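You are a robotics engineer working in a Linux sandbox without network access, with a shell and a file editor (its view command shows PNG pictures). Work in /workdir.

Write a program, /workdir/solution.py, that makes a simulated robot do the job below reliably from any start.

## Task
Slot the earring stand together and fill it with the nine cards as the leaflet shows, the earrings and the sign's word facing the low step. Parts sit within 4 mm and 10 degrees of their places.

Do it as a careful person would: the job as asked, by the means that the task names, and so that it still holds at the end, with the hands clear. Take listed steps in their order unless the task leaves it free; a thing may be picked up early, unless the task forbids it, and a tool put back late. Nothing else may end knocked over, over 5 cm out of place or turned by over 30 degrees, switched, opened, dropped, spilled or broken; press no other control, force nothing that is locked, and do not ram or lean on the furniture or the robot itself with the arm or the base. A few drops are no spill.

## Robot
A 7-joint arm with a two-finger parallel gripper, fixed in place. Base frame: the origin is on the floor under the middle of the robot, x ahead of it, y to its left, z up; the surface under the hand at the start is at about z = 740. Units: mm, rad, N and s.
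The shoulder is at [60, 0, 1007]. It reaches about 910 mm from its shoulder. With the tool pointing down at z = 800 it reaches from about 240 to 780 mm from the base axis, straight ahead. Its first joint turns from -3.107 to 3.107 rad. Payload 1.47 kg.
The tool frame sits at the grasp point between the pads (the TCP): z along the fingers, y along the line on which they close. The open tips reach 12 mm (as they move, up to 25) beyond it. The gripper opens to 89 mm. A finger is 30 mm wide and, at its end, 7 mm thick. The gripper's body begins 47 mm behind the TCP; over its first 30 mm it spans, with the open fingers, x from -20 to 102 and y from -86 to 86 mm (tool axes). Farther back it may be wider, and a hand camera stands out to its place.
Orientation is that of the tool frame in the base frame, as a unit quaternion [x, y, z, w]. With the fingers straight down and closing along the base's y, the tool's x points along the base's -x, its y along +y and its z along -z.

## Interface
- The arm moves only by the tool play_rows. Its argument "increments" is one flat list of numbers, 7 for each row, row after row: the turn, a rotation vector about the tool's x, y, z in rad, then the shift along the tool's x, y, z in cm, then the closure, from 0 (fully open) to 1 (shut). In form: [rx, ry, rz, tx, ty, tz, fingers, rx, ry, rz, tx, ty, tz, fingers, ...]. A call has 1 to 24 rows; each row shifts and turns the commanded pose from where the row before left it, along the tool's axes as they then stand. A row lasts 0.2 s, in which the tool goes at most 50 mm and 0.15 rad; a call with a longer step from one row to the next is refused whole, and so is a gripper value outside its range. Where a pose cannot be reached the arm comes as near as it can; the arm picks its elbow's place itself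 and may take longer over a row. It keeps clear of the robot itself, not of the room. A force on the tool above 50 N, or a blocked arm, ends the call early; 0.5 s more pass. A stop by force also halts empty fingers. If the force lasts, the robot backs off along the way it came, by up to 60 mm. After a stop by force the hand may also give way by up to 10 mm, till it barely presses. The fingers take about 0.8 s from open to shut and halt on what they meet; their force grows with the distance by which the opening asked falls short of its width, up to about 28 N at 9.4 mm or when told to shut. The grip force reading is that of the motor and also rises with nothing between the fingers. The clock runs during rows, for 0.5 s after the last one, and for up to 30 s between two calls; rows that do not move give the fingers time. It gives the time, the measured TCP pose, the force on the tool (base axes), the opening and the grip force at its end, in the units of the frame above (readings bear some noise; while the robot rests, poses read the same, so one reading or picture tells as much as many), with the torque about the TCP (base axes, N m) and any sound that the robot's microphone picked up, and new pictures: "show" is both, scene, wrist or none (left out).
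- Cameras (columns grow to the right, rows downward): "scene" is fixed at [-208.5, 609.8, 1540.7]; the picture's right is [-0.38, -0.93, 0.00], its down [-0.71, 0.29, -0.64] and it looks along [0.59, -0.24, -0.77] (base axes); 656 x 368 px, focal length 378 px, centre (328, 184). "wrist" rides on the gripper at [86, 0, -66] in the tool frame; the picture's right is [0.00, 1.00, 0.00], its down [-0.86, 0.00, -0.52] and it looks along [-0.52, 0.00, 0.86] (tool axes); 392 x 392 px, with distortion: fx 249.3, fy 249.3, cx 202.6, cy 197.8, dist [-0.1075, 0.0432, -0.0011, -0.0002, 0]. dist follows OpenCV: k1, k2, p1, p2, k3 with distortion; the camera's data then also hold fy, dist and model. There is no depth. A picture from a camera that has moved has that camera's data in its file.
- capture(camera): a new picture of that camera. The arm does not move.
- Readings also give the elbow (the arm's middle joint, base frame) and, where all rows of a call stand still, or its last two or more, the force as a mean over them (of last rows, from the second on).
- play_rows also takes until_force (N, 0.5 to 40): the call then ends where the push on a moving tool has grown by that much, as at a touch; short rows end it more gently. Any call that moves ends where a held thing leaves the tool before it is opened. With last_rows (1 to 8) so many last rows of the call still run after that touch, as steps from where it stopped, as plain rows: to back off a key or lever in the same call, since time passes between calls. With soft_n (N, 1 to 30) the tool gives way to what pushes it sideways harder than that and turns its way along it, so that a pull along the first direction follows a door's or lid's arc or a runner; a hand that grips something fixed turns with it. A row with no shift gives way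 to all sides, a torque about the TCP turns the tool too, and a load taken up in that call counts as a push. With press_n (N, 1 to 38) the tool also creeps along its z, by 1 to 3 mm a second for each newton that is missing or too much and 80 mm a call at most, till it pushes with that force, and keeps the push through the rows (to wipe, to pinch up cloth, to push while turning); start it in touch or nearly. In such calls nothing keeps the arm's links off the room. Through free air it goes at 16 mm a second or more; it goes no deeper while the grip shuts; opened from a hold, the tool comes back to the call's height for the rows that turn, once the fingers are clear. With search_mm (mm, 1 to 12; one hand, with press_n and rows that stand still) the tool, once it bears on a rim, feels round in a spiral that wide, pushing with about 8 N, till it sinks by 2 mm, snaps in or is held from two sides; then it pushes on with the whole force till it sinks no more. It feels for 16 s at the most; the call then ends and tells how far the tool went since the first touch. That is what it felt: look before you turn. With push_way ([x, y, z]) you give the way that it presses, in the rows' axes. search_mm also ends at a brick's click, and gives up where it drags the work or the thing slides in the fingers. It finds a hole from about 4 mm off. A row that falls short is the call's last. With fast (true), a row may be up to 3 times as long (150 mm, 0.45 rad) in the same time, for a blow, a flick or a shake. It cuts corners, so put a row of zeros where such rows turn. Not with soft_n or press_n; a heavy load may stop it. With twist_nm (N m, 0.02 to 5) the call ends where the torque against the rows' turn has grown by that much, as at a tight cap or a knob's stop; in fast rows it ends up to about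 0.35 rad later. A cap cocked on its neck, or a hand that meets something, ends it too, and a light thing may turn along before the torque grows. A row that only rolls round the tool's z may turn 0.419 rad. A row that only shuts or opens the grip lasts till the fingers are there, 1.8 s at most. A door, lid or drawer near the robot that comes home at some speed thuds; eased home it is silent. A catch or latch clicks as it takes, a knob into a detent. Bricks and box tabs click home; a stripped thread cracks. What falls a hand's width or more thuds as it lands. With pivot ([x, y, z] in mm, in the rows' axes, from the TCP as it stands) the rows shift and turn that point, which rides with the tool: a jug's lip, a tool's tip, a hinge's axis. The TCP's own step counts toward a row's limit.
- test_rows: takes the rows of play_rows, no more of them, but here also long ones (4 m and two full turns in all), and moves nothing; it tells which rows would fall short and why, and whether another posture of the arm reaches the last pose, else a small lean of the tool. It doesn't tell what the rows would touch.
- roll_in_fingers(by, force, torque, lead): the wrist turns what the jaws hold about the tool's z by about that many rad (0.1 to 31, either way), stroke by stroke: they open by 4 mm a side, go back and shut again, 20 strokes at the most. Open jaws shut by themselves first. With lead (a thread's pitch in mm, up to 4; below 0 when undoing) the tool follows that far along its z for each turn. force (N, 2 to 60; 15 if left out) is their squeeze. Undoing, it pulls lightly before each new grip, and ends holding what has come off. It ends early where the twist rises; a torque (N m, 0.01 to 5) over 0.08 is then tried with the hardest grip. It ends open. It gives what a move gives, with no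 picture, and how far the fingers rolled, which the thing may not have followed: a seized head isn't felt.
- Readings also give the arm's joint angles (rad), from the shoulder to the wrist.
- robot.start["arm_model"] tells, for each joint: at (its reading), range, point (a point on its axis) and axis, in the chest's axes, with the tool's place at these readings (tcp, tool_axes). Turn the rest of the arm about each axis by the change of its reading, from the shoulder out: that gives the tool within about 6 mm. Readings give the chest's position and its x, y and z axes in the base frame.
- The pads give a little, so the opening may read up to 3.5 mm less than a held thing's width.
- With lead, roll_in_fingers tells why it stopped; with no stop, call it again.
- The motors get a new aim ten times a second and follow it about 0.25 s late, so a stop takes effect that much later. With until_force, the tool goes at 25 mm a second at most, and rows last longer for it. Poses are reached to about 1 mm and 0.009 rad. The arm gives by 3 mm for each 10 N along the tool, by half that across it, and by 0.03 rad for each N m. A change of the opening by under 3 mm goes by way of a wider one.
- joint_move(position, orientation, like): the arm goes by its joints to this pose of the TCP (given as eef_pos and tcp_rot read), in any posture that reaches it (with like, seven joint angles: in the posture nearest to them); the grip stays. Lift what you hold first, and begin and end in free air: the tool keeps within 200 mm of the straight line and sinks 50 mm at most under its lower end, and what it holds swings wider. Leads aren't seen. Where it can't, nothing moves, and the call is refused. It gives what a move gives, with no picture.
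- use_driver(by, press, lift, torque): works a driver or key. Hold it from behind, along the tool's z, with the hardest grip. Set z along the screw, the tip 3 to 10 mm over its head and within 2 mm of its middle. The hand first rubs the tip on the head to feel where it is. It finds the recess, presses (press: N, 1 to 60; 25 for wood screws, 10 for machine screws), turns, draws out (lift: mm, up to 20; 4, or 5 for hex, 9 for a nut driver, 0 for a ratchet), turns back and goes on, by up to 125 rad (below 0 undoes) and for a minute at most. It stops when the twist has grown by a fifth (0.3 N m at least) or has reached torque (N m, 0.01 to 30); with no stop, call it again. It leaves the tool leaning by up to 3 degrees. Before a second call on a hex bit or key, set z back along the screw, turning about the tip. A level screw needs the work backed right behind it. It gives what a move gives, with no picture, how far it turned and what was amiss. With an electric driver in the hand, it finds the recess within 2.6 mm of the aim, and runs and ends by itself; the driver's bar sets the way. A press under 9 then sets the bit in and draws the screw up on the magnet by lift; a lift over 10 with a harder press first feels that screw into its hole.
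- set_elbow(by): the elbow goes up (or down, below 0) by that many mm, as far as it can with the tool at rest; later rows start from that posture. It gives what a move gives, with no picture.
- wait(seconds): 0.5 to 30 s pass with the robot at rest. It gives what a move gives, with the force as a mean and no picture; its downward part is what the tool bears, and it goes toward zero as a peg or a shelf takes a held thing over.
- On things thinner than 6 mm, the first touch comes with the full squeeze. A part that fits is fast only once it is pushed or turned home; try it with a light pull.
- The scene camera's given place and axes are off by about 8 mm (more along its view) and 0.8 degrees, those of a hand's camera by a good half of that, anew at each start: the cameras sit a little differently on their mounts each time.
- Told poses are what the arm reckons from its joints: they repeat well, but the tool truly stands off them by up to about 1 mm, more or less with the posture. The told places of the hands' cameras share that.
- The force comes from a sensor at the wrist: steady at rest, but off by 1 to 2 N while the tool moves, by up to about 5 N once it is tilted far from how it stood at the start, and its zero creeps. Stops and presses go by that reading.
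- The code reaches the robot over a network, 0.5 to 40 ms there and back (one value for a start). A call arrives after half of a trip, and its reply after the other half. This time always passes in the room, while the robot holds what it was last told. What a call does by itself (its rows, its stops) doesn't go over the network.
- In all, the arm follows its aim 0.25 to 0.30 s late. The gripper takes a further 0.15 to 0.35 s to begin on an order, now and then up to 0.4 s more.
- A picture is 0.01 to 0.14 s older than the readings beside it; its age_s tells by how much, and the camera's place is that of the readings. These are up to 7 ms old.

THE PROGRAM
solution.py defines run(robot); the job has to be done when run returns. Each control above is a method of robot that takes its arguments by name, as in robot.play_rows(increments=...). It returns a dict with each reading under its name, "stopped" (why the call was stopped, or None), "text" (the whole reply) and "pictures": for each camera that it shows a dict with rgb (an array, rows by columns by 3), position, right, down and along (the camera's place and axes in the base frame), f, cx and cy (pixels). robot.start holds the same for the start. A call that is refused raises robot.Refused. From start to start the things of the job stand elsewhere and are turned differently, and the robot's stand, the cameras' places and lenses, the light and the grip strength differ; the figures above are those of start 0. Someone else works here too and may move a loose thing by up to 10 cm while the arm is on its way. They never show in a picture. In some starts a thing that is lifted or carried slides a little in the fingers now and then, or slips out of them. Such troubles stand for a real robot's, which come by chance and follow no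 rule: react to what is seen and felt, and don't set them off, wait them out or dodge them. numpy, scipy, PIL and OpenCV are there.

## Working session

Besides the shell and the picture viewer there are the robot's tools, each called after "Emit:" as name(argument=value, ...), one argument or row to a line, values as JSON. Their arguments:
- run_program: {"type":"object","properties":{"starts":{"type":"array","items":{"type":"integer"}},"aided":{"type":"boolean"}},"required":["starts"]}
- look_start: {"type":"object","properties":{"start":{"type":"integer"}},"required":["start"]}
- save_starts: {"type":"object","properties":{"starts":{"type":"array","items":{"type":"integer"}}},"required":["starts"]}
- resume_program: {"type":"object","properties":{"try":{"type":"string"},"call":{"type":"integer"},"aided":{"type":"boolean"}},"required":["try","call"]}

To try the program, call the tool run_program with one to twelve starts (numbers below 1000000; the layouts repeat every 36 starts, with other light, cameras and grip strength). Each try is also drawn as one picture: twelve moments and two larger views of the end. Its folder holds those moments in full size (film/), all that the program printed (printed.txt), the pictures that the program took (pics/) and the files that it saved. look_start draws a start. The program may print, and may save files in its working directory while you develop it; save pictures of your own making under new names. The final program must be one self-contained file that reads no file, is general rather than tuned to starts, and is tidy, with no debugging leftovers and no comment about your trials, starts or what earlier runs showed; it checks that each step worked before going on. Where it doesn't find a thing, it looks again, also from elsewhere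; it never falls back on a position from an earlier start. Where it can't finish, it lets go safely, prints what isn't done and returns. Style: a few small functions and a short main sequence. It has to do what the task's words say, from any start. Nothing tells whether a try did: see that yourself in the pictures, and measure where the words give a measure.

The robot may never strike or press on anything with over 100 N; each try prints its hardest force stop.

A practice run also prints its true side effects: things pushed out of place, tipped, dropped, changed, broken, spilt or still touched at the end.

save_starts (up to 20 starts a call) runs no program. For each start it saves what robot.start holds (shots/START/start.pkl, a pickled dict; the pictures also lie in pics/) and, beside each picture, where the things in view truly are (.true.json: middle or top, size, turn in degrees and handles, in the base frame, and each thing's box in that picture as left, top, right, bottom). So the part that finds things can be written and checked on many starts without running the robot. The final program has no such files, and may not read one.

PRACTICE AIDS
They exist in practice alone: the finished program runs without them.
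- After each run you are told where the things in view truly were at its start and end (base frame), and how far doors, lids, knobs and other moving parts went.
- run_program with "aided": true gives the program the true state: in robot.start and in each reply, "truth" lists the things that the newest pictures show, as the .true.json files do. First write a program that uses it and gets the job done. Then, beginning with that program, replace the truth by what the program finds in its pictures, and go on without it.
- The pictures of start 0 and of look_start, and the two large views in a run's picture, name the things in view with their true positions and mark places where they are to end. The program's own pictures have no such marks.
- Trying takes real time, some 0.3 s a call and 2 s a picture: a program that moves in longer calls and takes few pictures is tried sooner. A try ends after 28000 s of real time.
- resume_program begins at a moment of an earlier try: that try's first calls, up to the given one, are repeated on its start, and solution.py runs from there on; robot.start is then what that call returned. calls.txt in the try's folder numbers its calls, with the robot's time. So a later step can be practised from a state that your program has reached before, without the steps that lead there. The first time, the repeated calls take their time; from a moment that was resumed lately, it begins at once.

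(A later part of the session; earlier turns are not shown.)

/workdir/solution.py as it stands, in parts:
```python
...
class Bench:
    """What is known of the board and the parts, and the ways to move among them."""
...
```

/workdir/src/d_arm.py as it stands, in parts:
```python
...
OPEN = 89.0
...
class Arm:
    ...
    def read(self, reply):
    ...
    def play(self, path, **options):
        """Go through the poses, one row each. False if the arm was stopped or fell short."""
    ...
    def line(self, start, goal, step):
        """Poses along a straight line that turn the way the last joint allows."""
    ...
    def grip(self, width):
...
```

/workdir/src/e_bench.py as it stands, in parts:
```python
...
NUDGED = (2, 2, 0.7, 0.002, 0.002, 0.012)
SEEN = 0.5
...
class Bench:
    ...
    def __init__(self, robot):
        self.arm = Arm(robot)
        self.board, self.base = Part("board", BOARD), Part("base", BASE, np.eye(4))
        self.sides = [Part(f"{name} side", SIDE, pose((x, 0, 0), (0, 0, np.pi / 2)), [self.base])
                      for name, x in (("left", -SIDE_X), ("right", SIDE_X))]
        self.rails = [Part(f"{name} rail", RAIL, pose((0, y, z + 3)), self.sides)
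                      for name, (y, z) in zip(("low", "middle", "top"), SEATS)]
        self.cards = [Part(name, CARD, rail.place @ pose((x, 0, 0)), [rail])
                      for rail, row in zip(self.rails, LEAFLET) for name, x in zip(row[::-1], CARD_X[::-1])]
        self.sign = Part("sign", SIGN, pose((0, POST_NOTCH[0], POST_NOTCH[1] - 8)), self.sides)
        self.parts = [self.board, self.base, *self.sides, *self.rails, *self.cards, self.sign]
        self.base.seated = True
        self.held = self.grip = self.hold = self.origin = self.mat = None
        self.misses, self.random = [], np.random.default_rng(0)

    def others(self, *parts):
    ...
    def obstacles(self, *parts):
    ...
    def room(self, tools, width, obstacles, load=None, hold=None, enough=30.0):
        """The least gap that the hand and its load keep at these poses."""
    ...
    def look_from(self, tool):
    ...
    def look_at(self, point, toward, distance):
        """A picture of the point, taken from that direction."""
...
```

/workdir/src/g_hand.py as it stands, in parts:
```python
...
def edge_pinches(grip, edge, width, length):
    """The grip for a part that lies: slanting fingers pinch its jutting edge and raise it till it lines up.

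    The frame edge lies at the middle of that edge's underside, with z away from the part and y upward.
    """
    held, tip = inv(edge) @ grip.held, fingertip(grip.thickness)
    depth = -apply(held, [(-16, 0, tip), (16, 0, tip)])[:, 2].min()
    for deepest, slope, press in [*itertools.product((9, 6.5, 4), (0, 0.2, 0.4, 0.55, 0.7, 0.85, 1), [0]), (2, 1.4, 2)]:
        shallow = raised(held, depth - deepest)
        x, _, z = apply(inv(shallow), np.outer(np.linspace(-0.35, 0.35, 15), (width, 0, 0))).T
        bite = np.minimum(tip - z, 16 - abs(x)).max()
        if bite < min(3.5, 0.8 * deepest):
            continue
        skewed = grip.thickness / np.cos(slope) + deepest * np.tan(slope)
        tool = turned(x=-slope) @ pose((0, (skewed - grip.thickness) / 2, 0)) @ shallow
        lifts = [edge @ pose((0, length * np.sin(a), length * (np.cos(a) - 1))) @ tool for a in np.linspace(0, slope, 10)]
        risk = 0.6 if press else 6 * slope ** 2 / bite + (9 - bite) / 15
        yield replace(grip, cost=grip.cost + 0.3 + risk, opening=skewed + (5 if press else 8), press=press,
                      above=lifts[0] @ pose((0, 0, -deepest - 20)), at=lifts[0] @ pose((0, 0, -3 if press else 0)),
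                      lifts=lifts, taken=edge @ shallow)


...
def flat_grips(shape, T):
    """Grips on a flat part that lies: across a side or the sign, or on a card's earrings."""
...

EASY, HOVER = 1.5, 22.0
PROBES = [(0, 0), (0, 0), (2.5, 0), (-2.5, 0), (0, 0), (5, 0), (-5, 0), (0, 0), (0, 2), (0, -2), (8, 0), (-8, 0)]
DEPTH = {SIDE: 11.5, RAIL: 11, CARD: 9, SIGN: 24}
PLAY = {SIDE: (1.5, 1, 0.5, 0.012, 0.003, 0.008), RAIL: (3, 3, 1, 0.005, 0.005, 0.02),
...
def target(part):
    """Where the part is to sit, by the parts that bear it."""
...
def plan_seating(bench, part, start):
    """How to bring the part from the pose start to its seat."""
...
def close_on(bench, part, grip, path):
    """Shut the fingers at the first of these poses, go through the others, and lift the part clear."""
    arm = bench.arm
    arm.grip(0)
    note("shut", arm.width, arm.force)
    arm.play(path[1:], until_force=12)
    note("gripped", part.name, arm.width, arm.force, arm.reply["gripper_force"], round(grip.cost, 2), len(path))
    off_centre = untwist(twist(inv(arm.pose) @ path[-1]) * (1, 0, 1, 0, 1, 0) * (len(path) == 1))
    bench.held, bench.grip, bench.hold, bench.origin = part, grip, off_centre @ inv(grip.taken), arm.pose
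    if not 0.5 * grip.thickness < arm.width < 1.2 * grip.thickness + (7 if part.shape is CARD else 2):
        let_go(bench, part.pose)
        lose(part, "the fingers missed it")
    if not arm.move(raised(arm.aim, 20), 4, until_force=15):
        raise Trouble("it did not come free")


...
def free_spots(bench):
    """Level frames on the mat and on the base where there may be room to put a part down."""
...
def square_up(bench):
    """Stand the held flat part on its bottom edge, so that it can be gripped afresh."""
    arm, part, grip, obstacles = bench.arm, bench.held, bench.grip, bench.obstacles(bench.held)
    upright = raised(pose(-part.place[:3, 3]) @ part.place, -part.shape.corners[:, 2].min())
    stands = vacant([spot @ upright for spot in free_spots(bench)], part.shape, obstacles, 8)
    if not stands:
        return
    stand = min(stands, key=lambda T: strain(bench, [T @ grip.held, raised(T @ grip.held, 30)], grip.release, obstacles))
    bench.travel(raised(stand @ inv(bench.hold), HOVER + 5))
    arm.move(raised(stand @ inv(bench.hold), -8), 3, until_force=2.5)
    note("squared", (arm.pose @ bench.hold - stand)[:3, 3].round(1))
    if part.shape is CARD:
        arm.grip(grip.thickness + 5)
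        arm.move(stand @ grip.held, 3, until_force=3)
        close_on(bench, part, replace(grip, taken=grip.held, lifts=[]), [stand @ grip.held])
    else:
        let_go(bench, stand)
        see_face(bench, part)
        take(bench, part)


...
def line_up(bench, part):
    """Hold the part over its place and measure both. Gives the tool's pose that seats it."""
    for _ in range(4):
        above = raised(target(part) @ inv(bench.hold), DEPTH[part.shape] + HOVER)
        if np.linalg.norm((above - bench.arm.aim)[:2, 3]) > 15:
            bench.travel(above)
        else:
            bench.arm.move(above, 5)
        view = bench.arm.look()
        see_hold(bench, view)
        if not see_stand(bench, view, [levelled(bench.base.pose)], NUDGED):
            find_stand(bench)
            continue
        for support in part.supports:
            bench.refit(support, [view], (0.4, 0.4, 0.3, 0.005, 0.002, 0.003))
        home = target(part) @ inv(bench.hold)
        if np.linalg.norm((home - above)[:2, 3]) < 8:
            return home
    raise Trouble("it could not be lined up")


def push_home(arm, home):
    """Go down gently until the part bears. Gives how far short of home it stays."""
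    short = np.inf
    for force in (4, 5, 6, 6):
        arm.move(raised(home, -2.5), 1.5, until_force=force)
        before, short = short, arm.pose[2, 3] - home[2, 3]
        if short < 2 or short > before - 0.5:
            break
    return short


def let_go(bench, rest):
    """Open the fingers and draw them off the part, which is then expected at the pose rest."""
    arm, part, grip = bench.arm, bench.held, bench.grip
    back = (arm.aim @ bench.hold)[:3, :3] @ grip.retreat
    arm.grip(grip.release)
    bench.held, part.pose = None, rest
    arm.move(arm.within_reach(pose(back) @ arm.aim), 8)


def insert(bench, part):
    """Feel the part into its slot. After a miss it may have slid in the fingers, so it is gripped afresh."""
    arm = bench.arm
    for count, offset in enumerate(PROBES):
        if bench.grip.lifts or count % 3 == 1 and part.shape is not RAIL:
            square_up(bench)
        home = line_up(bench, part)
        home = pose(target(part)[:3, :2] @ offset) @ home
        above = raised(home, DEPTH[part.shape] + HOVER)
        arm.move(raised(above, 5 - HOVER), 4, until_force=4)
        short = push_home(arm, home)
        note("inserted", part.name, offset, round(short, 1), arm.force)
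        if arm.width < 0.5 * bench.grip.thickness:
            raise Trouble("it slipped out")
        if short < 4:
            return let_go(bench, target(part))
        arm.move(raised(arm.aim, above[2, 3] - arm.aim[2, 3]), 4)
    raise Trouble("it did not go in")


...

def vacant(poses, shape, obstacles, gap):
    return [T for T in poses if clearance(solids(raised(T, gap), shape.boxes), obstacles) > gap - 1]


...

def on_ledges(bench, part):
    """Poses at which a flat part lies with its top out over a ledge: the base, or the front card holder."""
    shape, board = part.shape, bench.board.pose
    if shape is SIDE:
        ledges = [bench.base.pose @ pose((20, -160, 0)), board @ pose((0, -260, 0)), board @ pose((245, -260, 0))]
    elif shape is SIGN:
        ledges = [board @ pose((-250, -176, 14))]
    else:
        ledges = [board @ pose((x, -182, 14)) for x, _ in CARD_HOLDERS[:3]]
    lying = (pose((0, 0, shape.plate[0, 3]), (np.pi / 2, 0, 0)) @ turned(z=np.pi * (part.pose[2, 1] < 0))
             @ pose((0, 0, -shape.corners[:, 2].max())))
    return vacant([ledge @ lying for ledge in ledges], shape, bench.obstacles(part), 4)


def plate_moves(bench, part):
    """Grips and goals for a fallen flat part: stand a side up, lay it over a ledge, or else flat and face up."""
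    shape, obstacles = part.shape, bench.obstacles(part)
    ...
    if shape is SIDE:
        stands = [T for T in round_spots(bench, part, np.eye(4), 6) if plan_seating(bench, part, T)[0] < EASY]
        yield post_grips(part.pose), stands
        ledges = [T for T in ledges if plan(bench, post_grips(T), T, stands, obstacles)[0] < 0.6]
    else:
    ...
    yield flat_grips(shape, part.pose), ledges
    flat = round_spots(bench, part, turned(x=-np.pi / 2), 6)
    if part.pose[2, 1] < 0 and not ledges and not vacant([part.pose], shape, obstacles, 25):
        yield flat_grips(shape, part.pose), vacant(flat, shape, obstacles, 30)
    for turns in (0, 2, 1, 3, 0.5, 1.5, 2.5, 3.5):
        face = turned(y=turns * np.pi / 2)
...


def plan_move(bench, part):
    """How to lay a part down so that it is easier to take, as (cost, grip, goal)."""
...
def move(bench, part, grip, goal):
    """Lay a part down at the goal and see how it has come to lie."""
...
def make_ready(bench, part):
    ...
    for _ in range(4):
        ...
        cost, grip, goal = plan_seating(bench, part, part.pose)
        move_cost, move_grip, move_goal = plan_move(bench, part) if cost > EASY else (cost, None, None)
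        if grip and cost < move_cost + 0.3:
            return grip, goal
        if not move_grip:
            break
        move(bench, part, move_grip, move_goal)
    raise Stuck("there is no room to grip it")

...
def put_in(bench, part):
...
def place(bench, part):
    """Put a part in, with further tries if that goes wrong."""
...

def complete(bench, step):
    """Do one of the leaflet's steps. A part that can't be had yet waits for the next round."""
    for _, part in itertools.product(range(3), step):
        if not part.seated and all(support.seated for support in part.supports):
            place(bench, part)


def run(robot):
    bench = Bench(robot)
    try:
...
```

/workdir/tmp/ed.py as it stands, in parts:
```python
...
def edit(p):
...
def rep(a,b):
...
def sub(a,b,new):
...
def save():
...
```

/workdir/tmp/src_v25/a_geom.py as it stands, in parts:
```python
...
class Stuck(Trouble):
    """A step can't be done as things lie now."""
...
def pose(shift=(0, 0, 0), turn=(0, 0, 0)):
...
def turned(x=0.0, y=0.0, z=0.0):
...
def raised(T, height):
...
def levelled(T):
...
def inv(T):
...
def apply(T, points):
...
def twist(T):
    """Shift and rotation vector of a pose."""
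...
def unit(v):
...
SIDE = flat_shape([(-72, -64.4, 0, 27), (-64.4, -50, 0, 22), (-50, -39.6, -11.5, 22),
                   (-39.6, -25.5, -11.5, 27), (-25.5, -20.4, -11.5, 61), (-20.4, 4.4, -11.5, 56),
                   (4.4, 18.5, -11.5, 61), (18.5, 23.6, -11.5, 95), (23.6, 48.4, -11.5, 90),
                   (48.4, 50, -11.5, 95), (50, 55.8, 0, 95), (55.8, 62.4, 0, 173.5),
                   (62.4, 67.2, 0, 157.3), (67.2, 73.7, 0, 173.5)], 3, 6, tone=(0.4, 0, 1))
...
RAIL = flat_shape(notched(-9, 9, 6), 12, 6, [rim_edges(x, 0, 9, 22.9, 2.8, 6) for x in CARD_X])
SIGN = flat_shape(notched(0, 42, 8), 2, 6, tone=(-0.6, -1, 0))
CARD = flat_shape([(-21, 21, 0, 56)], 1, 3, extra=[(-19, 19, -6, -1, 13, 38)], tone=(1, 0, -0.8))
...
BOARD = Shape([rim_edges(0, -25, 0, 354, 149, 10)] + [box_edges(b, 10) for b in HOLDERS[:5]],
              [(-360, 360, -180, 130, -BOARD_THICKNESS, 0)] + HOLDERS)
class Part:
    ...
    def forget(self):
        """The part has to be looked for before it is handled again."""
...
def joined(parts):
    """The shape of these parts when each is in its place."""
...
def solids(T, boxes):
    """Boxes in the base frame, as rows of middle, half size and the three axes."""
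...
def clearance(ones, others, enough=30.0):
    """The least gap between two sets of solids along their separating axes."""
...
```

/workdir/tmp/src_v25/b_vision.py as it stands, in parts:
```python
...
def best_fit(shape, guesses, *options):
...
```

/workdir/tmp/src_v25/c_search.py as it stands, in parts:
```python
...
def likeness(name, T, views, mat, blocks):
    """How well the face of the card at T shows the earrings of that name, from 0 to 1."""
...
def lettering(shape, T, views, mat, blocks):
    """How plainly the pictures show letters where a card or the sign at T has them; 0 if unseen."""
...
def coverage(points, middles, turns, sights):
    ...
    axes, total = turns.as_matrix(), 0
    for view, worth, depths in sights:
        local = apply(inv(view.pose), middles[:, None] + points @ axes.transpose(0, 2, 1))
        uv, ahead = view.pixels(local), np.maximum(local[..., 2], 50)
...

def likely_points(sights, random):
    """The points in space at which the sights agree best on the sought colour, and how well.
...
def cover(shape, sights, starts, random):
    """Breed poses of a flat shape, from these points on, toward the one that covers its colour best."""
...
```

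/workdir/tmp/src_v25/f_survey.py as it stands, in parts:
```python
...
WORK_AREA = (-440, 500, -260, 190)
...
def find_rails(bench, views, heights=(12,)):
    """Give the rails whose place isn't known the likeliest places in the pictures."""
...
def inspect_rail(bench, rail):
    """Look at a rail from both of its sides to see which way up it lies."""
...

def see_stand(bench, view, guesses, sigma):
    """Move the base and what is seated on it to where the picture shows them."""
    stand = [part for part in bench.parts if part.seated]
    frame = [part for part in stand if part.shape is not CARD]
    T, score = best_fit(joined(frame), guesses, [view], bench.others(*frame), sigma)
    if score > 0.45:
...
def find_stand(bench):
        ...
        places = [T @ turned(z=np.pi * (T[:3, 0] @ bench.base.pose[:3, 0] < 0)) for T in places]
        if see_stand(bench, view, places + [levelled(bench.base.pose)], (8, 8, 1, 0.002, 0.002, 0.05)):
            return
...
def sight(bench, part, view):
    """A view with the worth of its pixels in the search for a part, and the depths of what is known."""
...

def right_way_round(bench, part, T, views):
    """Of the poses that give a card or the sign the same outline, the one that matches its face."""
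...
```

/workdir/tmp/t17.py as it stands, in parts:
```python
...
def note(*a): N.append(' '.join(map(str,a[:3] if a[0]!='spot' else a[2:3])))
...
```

View /workdir/tmp/v.png

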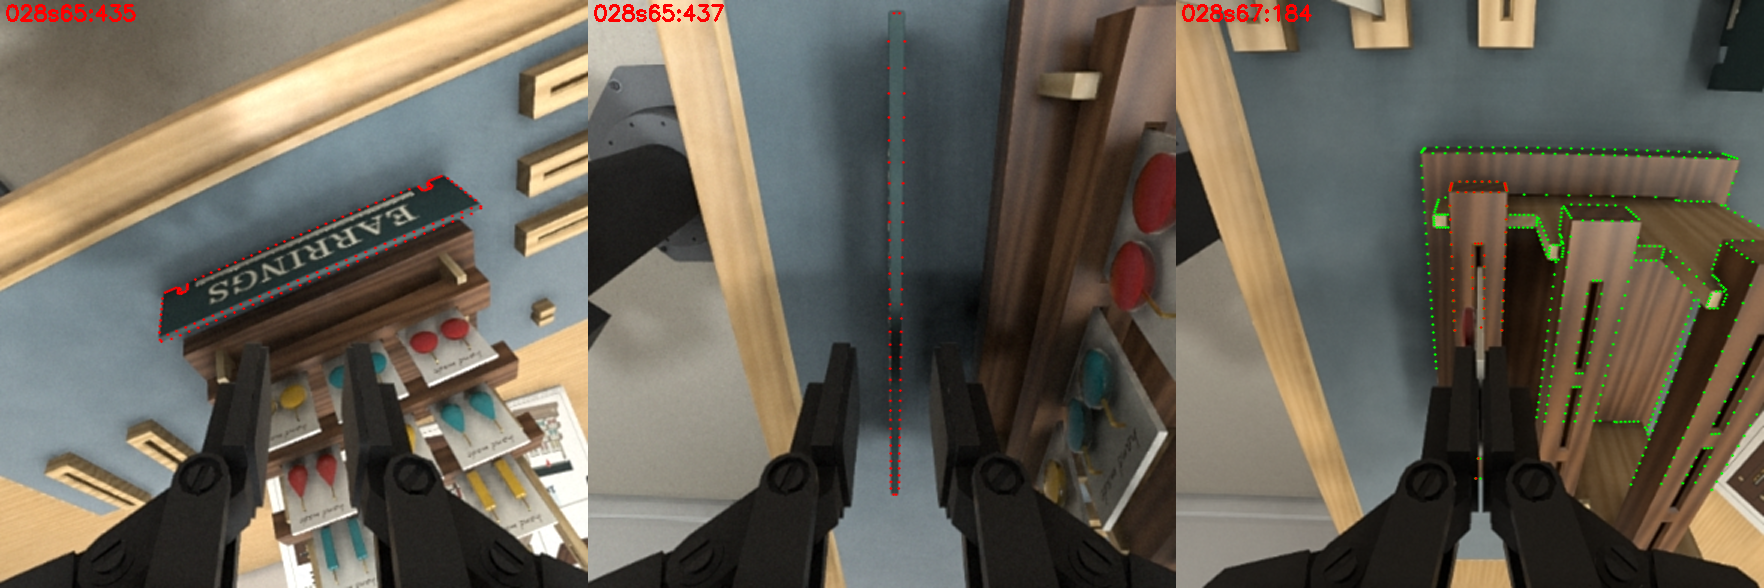

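```bash
cd /workdir && export OMP_NUM_THREADS=1 && cp -r src tmp/src_v26 && cat > tmp/e1.py <<'EOF'
exec(open('tmp/ed.py').read())
edit('src/g_hand.py')
rep('''    for deepest, slope, press in [*itertools.product((9, 6.5, 4), (0, 0.2, 0.4, 0.55, 0.7, 0.85, 1), [0]), (2, 1.4, 2)]:
''','''    pressing = (2, np.arccos((grip.thickness + 2.8) / 28), 2)
    for deepest, slope, press in [*itertools.product((9, 6.5, 4), (0, 0.2, 0.4, 0.55, 0.7, 0.85, 1), [0]), pressing]:
''')
rep("risk = 0.6 if press else 6 * slope ** 2 / bite + (9 - bite) / 15","risk = 0.9 if press else 6 * slope ** 2 / bite + (9 - bite) / 20")
rep("pose((0, 0, -3 if press else 0))","pose((0, 0, -1.5 if press else 0))")
rep('''    if not arm.move(raised(arm.aim, 20), 4, until_force=15):''','''    out = unit((arm.aim @ bench.hold)[:3, :3] @ grip.retreat)
    if not arm.move(pose(20 * out) @ arm.aim if out[2] > 0.9 else raised(arm.aim, 20), 4, until_force=15):''')
rep("stands = vacant([spot @ upright for spot in free_spots(bench)], part.shape, obstacles, 8)","stands = vacant([spot @ upright for spot in free_spots(bench)], part.shape, obstacles)")
sub('def push_home(arm, home):','def let_go(','''def push_home(arm, home):
    """Go down gently, giving way to the slot's bevel, until the part bears. Gives how far short it stays."""
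    unloaded, short, start = arm.force, np.inf, arm.aim
    for force in (4, 4, 5, 5, 6, 6):
        arm.play([start] + arm.line(start, raised(home, -2.5), 1.5) + [raised(home, -2.5)], until_force=force)
        before, short = short, arm.pose[2, 3] - home[2, 3]
        aside = (arm.force - unloaded) * (1, 1, 0)
        note("   push", round(short, 1), (home[:3, :3].T @ aside).round(1))
        if short < 2 or short > before - 0.5 and np.linalg.norm(aside) < 0.35:
            break
        home = pose(0.7 * aside / max(np.linalg.norm(aside), 0.5)) @ home
        start = raised(home, short + 0.5)
    return short


''')
rep('''        home = pose(target(part)[:3, :2] @ offset) @ home
''','''        home = pose(target(part)[:3, :2] @ offset + GIVE * unit((arm.shoulder - home[:3, 3]) * (1, 1, 0))) @ home
''')
rep("EASY, HOVER = 1.5, 22.0\n","EASY, HOVER = 1.5, 22.0\nGIVE = 0.5  # The arm yields outward as it pushes down.\n")
sub('def vacant(poses','def on_ledges(','''def vacant(poses, shape, obstacles, gaps=(50, 25, 6)):
    """The poses that leave the widest of these gaps round the shape."""
    for gap in gaps:
        roomy = [T for T in poses if clearance(solids(raised(T, gap), shape.boxes), obstacles, gap) > gap - 1]
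        if roomy:
            break
    return roomy


def round_spots(bench, shape, attitude):
    """Poses of the shape in that attitude on the free spots, at all headings."""
    corners = apply(attitude, shape.corners)
    foot = np.r_[(corners.min(0) + corners.max(0))[:2] / 2, corners[:, 2].min()]
    return [spot @ turned(z=k * np.pi / 4) @ pose(-foot) @ attitude for spot in free_spots(bench) for k in range(8)]


''')
rep("shape, bench.obstacles(part), 4)","shape, bench.obstacles(part), [4])")
rep('''        stands = [T for T in round_spots(bench, part, np.eye(4), 6) if plan_seating(bench, part, T)[0] < EASY]
''','''        stands = vacant(round_spots(bench, shape, np.eye(4)), shape, obstacles, [6])
        stands = [T for T in stands if plan_seating(bench, part, T)[0] < EASY]
''')
rep('''    flat = round_spots(bench, part, turned(x=-np.pi / 2), 6)
    if part.pose[2, 1] < 0 and not ledges and not vacant([part.pose], shape, obstacles, 25):
        yield flat_grips(shape, part.pose), vacant(flat, shape, obstacles, 30)
''','''    flat = vacant(round_spots(bench, shape, turned(x=-np.pi / 2)), shape, obstacles)
    if part.pose[2, 1] < 0 and not ledges and not vacant([part.pose], shape, obstacles, [25]):
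        yield flat_grips(shape, part.pose), vacant(flat, shape, obstacles, [30])
''')
rep('''        if grip and cost < move_cost + 0.3:
            return grip, goal
        if not move_grip:
            break
''','''        if min(cost, move_cost) >= bench.daring:
            break
        if grip and cost < move_cost + 0.3:
            return grip, goal
''')
rep("plan_move(bench, part) if cost > EASY else","plan_move(bench, part) if cost > EASY or grip.lifts else")
rep('''        if grip and cost < move_cost + 0.3:
''','''        if grip and cost < move_cost + 0.3:
''')
rep('''    for _ in range(4):
        try:
            return put_in(bench, part)''','''    for _ in range(3):
        try:
            return put_in(bench, part)''')
sub('def complete(bench, step):','def run(','''def complete(bench, step):
    """Do one of the leaflet's steps. A part that is hard to get at waits till the others have made room."""
    for daring, part in itertools.product((1.2, 2.2, 3, 4), step):
        bench.daring = daring
        if not part.seated and all(support.seated for support in part.supports):
            place(bench, part)


''')
rep("if cost > EASY or grip.lifts else","if cost > EASY or grip.press else")
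edit('src/e_bench.py')
rep("self.misses, self.random = [], np.random.default_rng(0)","self.daring, self.misses, self.random = 4.0, [], np.random.default_rng(0)")
edit('src/c_search.py')
sub('def likely_points(','    for view, worth, depths in sights:\n        local = apply(inv(view.pose), points)','''def likely_points(sights, points):
    """Those of the points (in rows) at which the sights agree best on the sought colour, and how well.

    A sight is a view, the worth of its pixels, and the depths of the known things.
    """
    votes = 0
''')
edit('src/f_survey.py')
sub('def right_way_round(',None,'''def same_outline(shape, T):
    """The four poses at which a card or the sign fills the same rectangle."""
    over = pose((0, 0, shape.corners[:, 2].max()), (np.pi, 0, 0))
    return [T @ flip @ turned(z=angle) for flip in (np.eye(4), over) for angle in (0, np.pi)]


def read_sign(bench, T, views):
    """The pose of the sign with the outline T, by its notches and its word."""
    blocks = bench.others(bench.sign)
    T, _ = best_fit(SIGN, same_outline(SIGN, T)[::2], views, blocks, (0.5, 0.5, 0.5, 0.01, 0.003, 0.003))
    return max((T, T @ turned(z=np.pi)), key=lambda P: lettering(SIGN, P, views, bench.mat, blocks))


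def read_card(bench, sought, T, views):
    """Give the outline T to the card whose earrings it shows; a card's back is taken for the sought one."""
    seen, poses = (views, bench.mat, bench.others()), same_outline(CARD, T)
    table = np.array([[likeness(card.name, P, *seen) for P in poses] for card in bench.cards])
    best = np.argmax(table.max(1) + [0.1 * (card is sought) + 0.1 * (card.pose is None) for card in bench.cards])
    note("matches", bench.cards[best].name, table[best].round(2), table.max(1).round(1), np.round([lettering(CARD, P, *seen) for P in poses], 2))
    if table[best].max() < 0.3:
        sought.pose, sought.face_seen = max(poses, key=lambda P: P[2, 1]), False
        return
    merits = table[best] * [(1 + 3 * lettering(CARD, P, *seen)) * (1 + 0.5 * P[2, 2] ** 3) for P in poses]
    card = bench.cards[best]
    card.forget()
    card.pose, card.face_seen = poses[np.argmax(merits)], True


def scatter(bench, ruled_out=()):
    """Random points over the work area, none of them near those that are ruled out."""
    points = apply(bench.board.pose, bench.random.uniform((*WORK_AREA[::2], -12), (*WORK_AREA[1::2], 180), (800000, 3)))
    for point in ruled_out:
        points = points[np.linalg.norm(points - point, axis=1) > 70]
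    return np.resize(points, (40, 20000, 3))


def spot(bench, part, views):
    """The pose at which the pictures show the outline of a flat part, or None."""
    shape, sights = part.shape, [sight(bench, part, view) for view in views]
    starts, _ = likely_points(sights, scatter(bench))
    guesses = [cover(shape, sights, starts, bench.random) for _ in range(6 if shape is SIDE else 3)]
    sigma = np.r_[1, 1, 1, 0.8 / shape.levers] * (1 if shape is CARD else 2.5)
    T, score = best_fit(shape, guesses, views, bench.others(part), sigma, shape.middle)
    note("spot", part.name, round(score, 2), (twist(inv(bench.board.pose) @ T) * K).round())
    return T if score > (0.33 if shape is SIGN else 0.45) else None


def inspect(bench, part, point):
    """Look closely from several sides to see just how a part lies near that point. False if none does."""
    if part.shape is RAIL:
        return inspect_rail(bench, part)
    bench.arm.grip(OPEN)
    views = [bench.look_at(point, bench.board.pose[:3, :3] @ toward, 170 if part.shape is CARD else 270)
             for toward in ((0, 0.3, 1), (-0.5, -0.3, 1), (0.4, -0.55, 1))]
    part.forget()
    T = spot(bench, part, views)
    if T is not None and part.shape is CARD:
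        read_card(bench, part, T, views)
    elif T is not None:
        part.pose = read_sign(bench, T, views) if part.shape is SIGN else T
    return T is not None


def see_board(bench, views):
    """Follow the board, with the loose parts on it, and the stand, if they have been nudged."""
    board, stand = bench.board.pose, levelled(bench.base.pose)
    T, score = best_fit(BOARD, [board, raised(stand, board[2, 3] - stand[2, 3])], views, bench.others(bench.board),
                        (5, 5, 0.3, 0.001, 0.001, 0.012))
    moved = levelled(T) @ inv(board)
    note("board", round(score, 2), (twist(inv(board) @ T) * K).round(1))
    if score > SEEN and np.linalg.norm((T - board) @ (-250, -95, 0, 1)) > 2.5:
        for part in bench.parts:
            if part.pose is not None and not part.seated:
                part.pose = moved @ part.pose
    see_stand(bench, views, [stand, moved @ stand], NUDGED)


def find_again(bench, part):
    """Search for a part that is not where it was expected."""
    bench.arm.grip(OPEN)
    near = bench.base.pose[:3, 3] if part.last_seen is None else part.last_seen[:3, 3]
    (x, y, _), ruled_out = apply(inv(bench.board.pose), near), []
    views = [bench.look_from(bench.over(*stop))
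             for stop in [(x, y - 90, 230, 240, 0), (x + 30, y - 20, 260, 180, 0.45)]]
    see_board(bench, views)
    for stop in [(x, y - 60, 260, 90, 0.45), (20, -40, 280, 180, 0.4), (280, -60, 260, 150, 0.45),
                 (-230, -60, 260, 180, 0.45)]:
        views.append(bench.look_from(bench.over(*stop)))
        if part.shape is RAIL:
            find_rails(bench, views, (12, 30, 55, 85, 120))
        else:
            points, votes = likely_points([sight(bench, part, view) for view in views], scatter(bench, ruled_out))
            note("votes", round(votes, 2), apply(inv(bench.board.pose), points[0]).round())
            if votes > 0.2 and not inspect(bench, part, points[0]):
                ruled_out.append(points[0])
        if part.pose is not None:
            return
    raise Stuck("it was not found")


''')
rep("def see_stand(bench, view, guesses, sigma):","def see_stand(bench, views, guesses, sigma):")
rep("to where the picture shows them","to where the pictures show them")
rep("best_fit(joined(frame), guesses, [view],","best_fit(joined(frame), guesses, views,")
rep("see_stand(bench, view, places","see_stand(bench, [view], places")
edit('src/g_hand.py')
rep("see_stand(bench, view, [","see_stand(bench, [view], [")
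save()
EOF
python tmp/e1.py; cat tmp/t17.py
```

```text
exec(open('tmp/common.py').read())
from multiprocessing import Pool
N=[]
def note(*a): N.append(' '.join(map(str,a[:3] if a[0]!='spot' else a[2:3])))
def job(d):
    out=[]; known={}
    for f in falls([d]):
        b,p=f['bench'],f['part']; row=f"{f['tag']} {p.name:12s}"; N.clear()
        for q in b.parts:
            if q.name in known: q.pose=known[q.name]
        pts,votes=likely_points([sight(b,p,v) for v in f['far']],np.random.default_rng(0)); row+=f" {votes:.2f} {(pts[0]-f['centre']).round()}"
        vs=f['near']; T=spot(b,p,vs)
        if T is not None:
            c=apply(T,(p.shape.corners.min(0)+p.shape.corners.max(0))/2)
            row+=f" | {(c-f['centre']).round(1)} tilt {np.degrees(np.arccos(T[2,2])):.0f}/{f['tilt']:.0f} back-up {T[2,1]:.1f} {(T[:3,1]@b.board.pose[:3,1]):.1f}"
        known[p.name]=T
        out.append((row+' '+' '.join(N),f['tag'],T))
    return out
with Pool(2) as P: R=sum(P.map(job,sorted(glob.glob('runs/01[56]_*')),1),[])
for r in R: print(r[0])
pickle.dump({r[1]:r[2] for r in R if r[2] is not None},open('tmp/fallen.pkl','wb'))
```

```bash
cd /workdir && export OMP_NUM_THREADS=1 && sed -i 's/return T if score > (0.33 if shape is SIGN else 0.45) else None/return T if score > {SIGN: 0.33, SIDE: 0.45, CARD: SEEN}[shape] else None/' src/f_survey.py && cat > tmp/resume2.py <<'EOF'
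# usage: resume2.py DIR n [script] -> solution that goes on from the first put_in state at or after call n
import sys,glob,pickle,base64
def load(path):
    out=[]
    with open(path,'rb') as f:
        while True:
            try: out.append(pickle.load(f))
            except EOFError: return out
d='runs/'+sys.argv[1]; st=[s for s in load(d+'/states.pkl') if s['n']>=int(sys.argv[2]) and s['at']=='put_in'][0]
src=''.join(open(x).read() for x in sorted(glob.glob('src/*.py')))
src+=f'''
import pickle as _pk, base64 as _b64
def restore(robot):
    st = _pk.loads(_b64.b64decode({base64.b64encode(pickle.dumps(st))!r}))
    robot.start = dict(robot.start); robot.start.setdefault('arm_model', {pickle.load(open(d+'/log.pkl','rb'))[2]['arm_model']!r})
    b = Bench(robot); b.arm.mount, b.mat, b.arm.closure = st['mount'], st['mat'], st['closure']
    for p, v in zip(b.parts, st['parts']): p.pose, p.seated, p.last_seen, p.face_seen = v
    return b, [p for p in b.parts if p.name == st['name']][0]
'''+open(sys.argv[3] if len(sys.argv)>3 else 'tmp/x7.py').read()+open('tmp/dbg.py').read()
open('solution.py','w').write(src); print(sys.argv[1],st['n'],st['name'])
EOF
cat > tmp/x7.py <<'EOF'
def run(robot):
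    bench, part = restore(robot)
    step = [p for p in bench.parts if p.shape is part.shape]
    complete(bench, step)
    print('missing', [p.name for p in step if not p.seated])
EOF
for x in "64 237" "65 382" "66 613"; do set -- $x; python tmp/resume2.py 028_start$1 $2; done; python tmp/resume2.py 028_start67 303; cat > tmp/n.sh <<'EOF'
grep -E "SLIP|SLIDE|TROUBLE| move | spot |squared| board |matches" $1/notes.txt | cut -c1-${3:-120} | head -${2:-40}
EOF
```

```text
028_start64 238 red disc
028_start65 383 sign
028_start66 614 sign
028_start67 304 teal drop
```

Emit:
resume_program(
  try="028_start67",
  call=304,
  aided=true,
)

```text
start 67: the program ran to its end; ended at 2387 s after 577 calls; force stops 0; side effects: none; picture: runs/029_start67/film.png
truly, at the start (base frame, mm): stepped side middle [575.0, 370.0, 847.0], turned -45.0 degrees; stepped side middle [639.0, 306.0, 847.0], turned -45.0 degrees; slotted rail middle [476.0, 105.0, 752.0], turned 142.0 degrees; red disc earring card middle [148.0, 579.0, 786.0], turned -45.0 degrees; teal disc earring card middle [231.0, 574.0, 786.0], turned -45.0 degrees; yellow disc earring card middle [65.0, 584.0, 786.0], turned -45.0 degrees; slotted rail middle [494.0, 226.0, 761.0], turned -45.0 degrees; teal drop earring card middle [143.0, 662.0, 786.0], turned -45.0 degrees; yellow drop earring card middle [153.0, 496.0, 786.0], turned -45.0 degrees; red drop earring card middle [192.0, 535.0, 786.0], turned -45.0 degrees; slotted rail middle [532.0, 264.0, 761.0], turned -45.0 degrees; yellow bar earring card middle [109.0, 540.0, 786.0], turned -45.0 degrees; red bar earring card middle [104.0, 623.0, 786.0], turned -45.0 degrees; teal bar earring card middle [187.0, 618.0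, 786.0], turned -45.0 degrees; earrings sign middle [272.0, 689.0, 773.0], turned -45.0 degrees; earring stand base middle [396.0, 474.0, 761.0], turned -45.0 degrees
truly, at the end (base frame, mm): stepped side middle [337.0, 534.0, 851.0], turned -45.0 degrees; stepped side middle [457.0, 414.0, 851.0], turned -45.0 degrees; slotted rail middle [421.0, 500.0, 863.0], turned -45.0 degrees; red disc earring card middle [317.0, 472.0, 823.0], turned -45.0 degrees; teal disc earring card middle [355.0, 433.0, 823.0], turned -45.0 degrees; yellow disc earring card middle [393.0, 395.0, 823.0], turned -45.0 degrees; slotted rail middle [390.0, 468.0, 829.0], turned -45.0 degrees; teal drop earring card middle [203.0, 621.0, 779.0], turned -45.0 degrees; yellow drop earring card middle [385.0, 464.0, 857.0], turned -45.0 degrees; slotted rail middle [359.0, 437.0, 795.0], turned -45.0 degrees; yellow bar earring card middle [379.0, 534.0, 891.0], turned -45.0 degrees; red bar earring card middle [417.0, 495.0, 891.0], turned -45.0 degrees; teal bar earring card middle [186.0, 618.0, 785.0], turned -45.0 degrees; earrings sign middle [272.0, 690.0, 773.0], turned -45.0 degrees; earring stand base middle [396.0, 474.0, 761.0], turned -45.0 degrees; earring stand board middle [378.0, 456.0, 753.0], turned -45.0 degrees
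teal drop: it was not found
teal bar: the fingers met something
teal bar: the fingers met something
teal bar: the fingers met something
teal drop: the fingers met something
teal drop: it was not found
teal bar: the fingers met something
teal bar: it was not found
teal drop: the arm was stopped on its way
teal drop: the arm was stopped on its way
teal drop: the arm was stopped on its way
teal bar: the fingers missed it
teal bar: it was not found
teal drop: the fingers missed it
teal drop: the fingers missed it
teal drop: the fingers met something
teal bar: there is no room to grip it
missing ['teal drop', 'teal bar']
```

```bash
cd /workdir; sh tmp/n.sh runs/029_start67; grep push runs/029_start67/notes.txt | grep -v "#" | head -20; python tmp/resume2.py 028_start64 237
```

```text
5 board 0.81 [-0.2  0.3  0.1 -0.   0.   0. ]
17 spot teal drop 0.43 [-480.  -57.   82.  -63.   60.   48.]
29 spot teal drop 0.23 [  54.   38.   21.   63.   -9. -115.]
41 spot teal drop 0.47 [-465.   42.  124.  102.   22.  -43.]
53 spot teal drop 0.36 [-479.  107.   73.   89.   25.  -28.]
53 TROUBLE it was not found
63 TROUBLE the fingers met something
71 board 0.81 [-0.2  0.1  0.2 -0.   0.  -0. ]
81 spot teal bar 0.39 [-459.   -2.   83.   97.    3.  -25.]
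93 spot teal bar 0.42 [-252.  -51.   56. -150.    2.  -18.]
104 spot teal bar 0.51 [-245.  -26.   10.    9.   44. -173.]
104 matches teal bar [0. 0. 0. 0.] [0. 0. 0. 0. 0. 0. 0. 0. 0.] [ 0.07  0.    0.   -0.1 ]
104 move teal bar 0.04 2.0 0 [ 232.  -95.   39. -100.  100.  -43.]
110 TROUBLE the fingers met something
117 board 0.81 [-0.2  0.3  0.1 -0.   0.  -0. ]
127 spot teal bar 0.46 [-431.  -11.  101.   89.   48.  -61.]
137 spot teal bar 0.7 [-241.  -25.    1.   11.   -1.   -1.]
137 matches teal bar [0. 0. 0. 0.] [0. 0. 0. 0. 0. 0. 0. 0. 0.] [ 0.  -0.1 -0.1  0. ]
137 move teal bar 0.04 2.0 0 [217. -95.   1. -37.  37. -84.]
146 TROUBLE the fingers met something
184 board 0.82 [-0.3  0.   0.1 -0.   0.   0. ]
194 spot teal drop 0.44 [-466.   -2.   87.   50.  -93.   70.]
205 spot teal drop 0.71 [-242.  -36.   56.    1.  179.   18.]
205 matches teal drop [0. 0. 0. 0.] [0. 0. 0. 0. 0. 0. 0. 0. 0.] [ 0.  -0.1 -0.1  0. ]
205 move teal drop 0.04 2.0 0 [273. -95.   1. -37. -37.  84.]
211 TROUBLE the fingers met something
218 board 0.82 [-0.2  0.2  0.2 -0.   0.  -0. ]
228 spot teal drop 0.41 [-457.  -59.   83.  -83.  -32.  -56.]
239 spot teal drop 0.48 [-242.  -25.   12.   14.   42. -174.]
246 TROUBLE it was not found
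251 board 0.81 [-0.3  0.2  0.1 -0.   0.   0. ]
260 spot teal bar 0.37 [-245.  -45.   74. -151.    1.   -9.]
271 spot teal bar 0.69 [-241.  -35.   56. -168.    1.   -0.]
271 matches teal bar [0. 0. 0. 0.] [0. 0. 0. 0. 0. 0. 0. 0. 0.] [-0.1   0.    0.   -0.06]
271 move teal bar 0.24 2.0 0 [ 254.  -86.   39.  -58. -139.   61.]
277 TROUBLE the fingers met something
283 board 0.79 [-0.1  0.2  0.2 -0.   0.   0. ]
293 spot teal bar 0.44 [-456.  -63.   85.  -83.  -35.  -54.]
304 spot teal bar 0.42 [-252.  -47.   65.    3.  164.   33.]
314 spot teal bar 0.36 [-242.  -23.    9.  -17.  -49.  167.]
157    push 0.4 [-0.1 -0.2  0. ]
172    push 7.3 [-0.1 -0.2 -0. ]
173    push 1.0 [-0.1 -0.3 -0. ]
028_start64 238 red disc
```

Emit:
resume_program(
  try="028_start64",
  call=238,
  aided=true,
)

```text
start 64: the program ran to its end; ended at 1347 s after 281 calls; force stops 0; side effects: none; picture: runs/030_start64/film.png
truly, at the start (base frame, mm): stepped side middle [610.0, 334.0, 847.0], turned -45.0 degrees; stepped side middle [674.0, 271.0, 847.0], turned -45.0 degrees; slotted rail middle [340.0, 243.0, 749.0], turned 136.0 degrees; red disc earring card middle [183.0, 544.0, 786.0], turned -45.0 degrees; teal disc earring card middle [266.0, 539.0, 786.0], turned -45.0 degrees; yellow disc earring card middle [101.0, 549.0, 786.0], turned -45.0 degrees; slotted rail middle [567.0, 85.0, 761.0], turned -12.0 degrees; teal drop earring card middle [178.0, 626.0, 786.0], turned -45.0 degrees; yellow drop earring card middle [188.0, 461.0, 786.0], turned -45.0 degrees; red drop earring card middle [227.0, 500.0, 786.0], turned -45.0 degrees; slotted rail middle [568.0, 228.0, 761.0], turned -45.0 degrees; yellow bar earring card middle [144.0, 505.0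, 786.0], turned -45.0 degrees; red bar earring card middle [139.0, 588.0, 786.0], turned -45.0 degrees; teal bar earring card middle [222.0, 583.0, 786.0], turned -45.0 degrees; earrings sign middle [308.0, 654.0, 773.0], turned -45.0 degrees; earring stand base middle [431.0, 438.0, 761.0], turned -45.0 degrees
truly, at the end (base frame, mm): stepped side middle [372.0, 499.0, 851.0], turned -45.0 degrees; stepped side middle [492.0, 379.0, 851.0], turned -45.0 degrees; slotted rail middle [457.0, 464.0, 863.0], turned 135.0 degrees; red disc earring card middle [194.0, 545.0, 769.0], turned -50.0 degrees; teal disc earring card middle [391.0, 396.0, 823.0], turned -45.0 degrees; yellow disc earring card middle [429.0, 359.0, 823.0], turned -45.0 degrees; slotted rail middle [395.0, 401.0, 795.0], turned -45.0 degrees; teal drop earring card middle [383.0, 466.0, 857.0], turned -45.0 degrees; yellow drop earring card middle [422.0, 428.0, 857.0], turned -45.0 degrees; red drop earring card middle [460.0, 389.0, 857.0], turned -45.0 degrees; slotted rail middle [426.0, 433.0, 829.0], turned -45.0 degrees; yellow bar earring card middle [414.0, 498.0, 891.0], turned -45.0 degrees; red bar earring card middle [453.0, 459.0, 891.0], turned -45.0 degrees; teal bar earring card middle [228.0, 588.0, 786.0], turned -45.0 degrees; earrings sign middle [308.0, 654.0, 773.0], turned -45.0 degrees; earring stand board middle [414.0, 421.0, 753.0], turned -45.0 degrees
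red disc: there is no room to grip it
teal bar: the fingers met something
teal bar: there is no room to grip it
red disc: there is no room to grip it
teal bar: there is no room to grip it
red disc: the fingers missed it
red disc: the fingers missed it
red disc: the fingers met something
teal bar: there is no room to grip it
red disc: the fingers missed it
red disc: the fingers missed it
red disc: the fingers missed it
teal bar: there is no room to grip it
missing ['red disc', 'teal bar']
```

```bash
cd /workdir; sh tmp/n.sh runs/030_start64; grep push runs/030_start64/notes.txt | grep -v "#" | head -20; python tmp/resume2.py 028_start66 613
```

```text
5 board 0.8 [-0.2  0.3  0.1  0.   0.   0. ]
16 spot red disc 0.88 [-249.  -47.   15.   -0. -127.  128.]
16 matches red disc [0.65 0.   0.   0.63] [0.  0.  0.6 0.4 0.  0.  0.  0.3 0. ] [-0.1   0.    0.    0.12]
16 TROUBLE there is no room to grip it
65 TROUBLE the fingers met something
73 board 0.85 [-0.2  0.5  0.1  0.   0.   0. ]
82 spot teal bar 0.59 [-491.  -13.   84.  -57.   62.   46.]
82 matches teal bar [0. 0. 0. 0.] [0. 0. 0. 0. 0. 0. 0. 0. 0.] [-0.03  0.    0.   -0.05]
82 TROUBLE there is no room to grip it
118 squared [-0.3 -0.6  6.1]
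131 TROUBLE there is no room to grip it
132 TROUBLE there is no room to grip it
133 move red disc 1.31 2.0 10 [221. -79.  15.  -2.  98. -71.]
143 TROUBLE the fingers missed it
149 board 0.83 [-0.4  0.5  0.1  0.   0.  -0. ]
160 spot red disc 0.88 [-244. -107.   15.    4.  125.  125.]
160 matches red disc [0.   0.64 0.66 0.  ] [0.  0.  0.7 0.4 0.  0.  0.  0.3 0. ] [ 0.    0.24 -0.1   0.  ]
160 move red disc 1.44 2.0 10 [ 236. -104.   39. -125.   52.  -22.]
170 TROUBLE the fingers missed it
176 board 0.82 [-0.1  0.4  0.1  0.   0.  -0. ]
187 spot red disc 0.88 [-244. -114.   15.  -89.    3.   -3.]
187 matches red disc [0.64 0.   0.   0.66] [0.  0.  0.7 0.4 0.  0.  0.  0.3 0. ] [ 0.26  0.    0.   -0.1 ]
187 move red disc 1.24 2.0 10 [ 236. -104.   39. -125.   52.  -22.]
195 TROUBLE the fingers met something
196 TROUBLE there is no room to grip it
203 board 0.83 [-0.2  0.7  0.2 -0.   0.   0. ]
212 spot red disc 0.88 [-244. -114.   15.    4.  125.  126.]
212 matches red disc [0.   0.65 0.67 0.  ] [0.  0.  0.7 0.4 0.  0.  0.  0.3 0. ] [ 0.    0.27 -0.1   0.  ]
212 move red disc 1.37 2.0 10 [ 236. -104.   39. -125.   52.  -22.]
224 TROUBLE the fingers missed it
230 board 0.82 [-0.3  0.5  0.1  0.   0.  -0. ]
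239 spot red disc 0.87 [-245. -119.   15.    5.  124.  125.]
239 matches red disc [0.   0.65 0.66 0.  ] [0.  0.  0.7 0.4 0.  0.  0.  0.3 0. ] [ 0.    0.26 -0.1   0.  ]
239 move red disc 1.51 2.0 10 [ 236. -104.   39. -125.   52.  -22.]
251 TROUBLE the fingers missed it
257 board 0.82 [-0.2  0.6  0.1  0.   0.   0. ]
268 spot red disc 0.87 [-246. -125.   15.  -89.    3.   -3.]
268 matches red disc [0.65 0.   0.   0.67] [0.  0.  0.7 0.4 0.  0.  0.  0.3 0. ] [ 0.27  0.    0.   -0.1 ]
268 move red disc 1.24 2.0 10 [217. -95.   1. -37.  37. -84.]
279 TROUBLE the fingers missed it
28    push 1.1 [-0.2  0.2  0. ]
42    push 0.7 [ 0.1 -0.1  0. ]
56    push 0.5 [ 0.3 -0.1 -0. ]
97    push 1.0 [0. 0. 0.]
112    push 7.0 [-0.1 -0.1 -0. ]
113    push 7.0 [-0.5  0.1 -0. ]
114    push 7.1 [ 0.1 -0.2  0. ]
127    push 0.9 [ 0.  -0.1 -0. ]
028_start66 614 sign
```

Emit:
resume_program(
  try="028_start66",
  call=614,
  aided=true,
)

```text
start 66: the program ran to its end; ended at 2141 s after 261 calls; force stops 0; side effects: none; picture: runs/031_start66/film.png
truly, at the start (base frame, mm): stepped side middle [618.0, 5.0, 847.0], turned -90.0 degrees; stepped side middle [618.0, -85.0, 847.0], turned -90.0 degrees; slotted rail middle [650.0, -165.0, 759.0], turned -161.0 degrees; red disc earring card middle [464.0, 455.0, 786.0], turned -90.0 degrees; teal disc earring card middle [519.0, 393.0, 786.0], turned -90.0 degrees; yellow disc earring card middle [409.0, 517.0, 786.0], turned -90.0 degrees; slotted rail middle [409.0, -17.0, 761.0], turned 121.0 degrees; teal drop earring card middle [519.0, 517.0, 786.0], turned -90.0 degrees; yellow drop earring card middle [409.0, 393.0, 786.0], turned -90.0 degrees; red drop earring card middle [464.0, 393.0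, 786.0], turned -90.0 degrees; slotted rail middle [513.0, -40.0, 761.0], turned -90.0 degrees; yellow bar earring card middle [409.0, 455.0, 786.0], turned -90.0 degrees; red bar earring card middle [464.0, 517.0, 786.0], turned -90.0 degrees; teal bar earring card middle [519.0, 455.0, 786.0], turned -90.0 degrees; earrings sign middle [630.0, 445.0, 773.0], turned -90.0 degrees
truly, at the end (base frame, mm): stepped side middle [462.0, 310.0, 851.0], turned -78.0 degrees; stepped side middle [496.0, 143.0, 851.0], turned -78.0 degrees; slotted rail middle [427.0, 216.0, 795.0], turned -78.0 degrees; red disc earring card middle [410.0, 268.0, 823.0], turned -78.0 degrees; teal disc earring card middle [421.0, 215.0, 823.0], turned -78.0 degrees; yellow disc earring card middle [432.0, 162.0, 823.0], turned -78.0 degrees; slotted rail middle [470.0, 225.0, 829.0], turned 102.0 degrees; teal drop earring card middle [453.0, 277.0, 857.0], turned -78.0 degrees; yellow drop earring card middle [464.0, 223.0, 857.0], turned -78.0 degrees; red drop earring card middle [475.0, 171.0, 857.0], turned -78.0 degrees; slotted rail middle [513.0, 233.0, 863.0], turned -78.0 degrees; yellow bar earring card middle [496.0, 285.0, 891.0], turned -78.0 degrees; red bar earring card middle [507.0, 232.0, 891.0], turned -78.0 degrees; teal bar earring card middle [359.0, 458.0, 764.0], turned -78.0 degrees; earrings sign middle [414.0, 454.0, 765.0], turned -88.0 degrees; earring stand board middle [454.0, 221.0, 753.0], turned -78.0 degrees
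sign: there is no room to grip it
sign: the fingers missed it
sign: the fingers met something
sign: the fingers met something
sign: the fingers met something
sign: the fingers met something
sign: the fingers met something
sign: the fingers met something
sign: the fingers met something
sign: the fingers met something
missing ['sign']
```

```bash
cd /workdir; sh tmp/n.sh runs/031_start66; grep push runs/031_start66/notes.txt | grep -v "#" | head -20
```

```text
5 board 0.7 [ 1.2 -0.8  0.3 -0.   0.  -0.1]
14 spot sign 0.39 [-238.   61.   20.  115.    0.    0.]
14 TROUBLE there is no room to grip it
15 move sign 1.24 4.0 10 [  -0. -133.   36. -144.   -0.   -0.]
26 TROUBLE the fingers missed it
32 board 0.67 [ 1.3 -0.9  0.3 -0.   0.  -0.1]
42 spot sign 0.39 [-239.   54.    2.   -0. -127.  128.]
42 move sign 0.04 42 0 [-250. -134.   16.   90.   -0.   -0.]
62 spot sign 0.48 [-249. -128.    7.   73.   -1.    3.]
71 TROUBLE the fingers met something
78 board 0.12 [ 7.3 -1.6  0.  -0.   0.   1.1]
87 spot sign 0.48 [-249. -128.    7.   73.   -1.    3.]
96 TROUBLE the fingers met something
102 board 0.13 [ 7.1 -1.3  0.  -0.   0.   1.2]
113 spot sign 0.48 [-249. -128.    6.   73.   -1.    3.]
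121 TROUBLE the fingers met something
131 board 0.12 [-6.6 -2.3  0.  -0.   0.   1.2]
142 spot sign 0.45 [-249. -129.    7.   73.   -0.    3.]
150 TROUBLE the fingers met something
162 board 0.13 [ 7.  -2.   0.  -0.   0.   1.2]
171 spot sign 0.46 [-249. -129.    6.   73.   -1.    3.]
180 TROUBLE the fingers met something
190 board 0.13 [ 7.  -1.9  0.  -0.   0.   1.2]
199 spot sign 0.44 [-249. -129.    6.   73.   -0.    3.]
206 TROUBLE the fingers met something
213 board 0.13 [ 6.5 -2.4  0.1 -0.   0.   1.2]
222 spot sign 0.49 [-249. -130.    6.    1.  105. -142.]
232 TROUBLE the fingers met something
242 board 0.13 [ 7.  -2.7  0.  -0.   0.   1.3]
253 spot sign 0.48 [-249. -130.    6.   73.   -0.    3.]
260 TROUBLE the fingers met something
```

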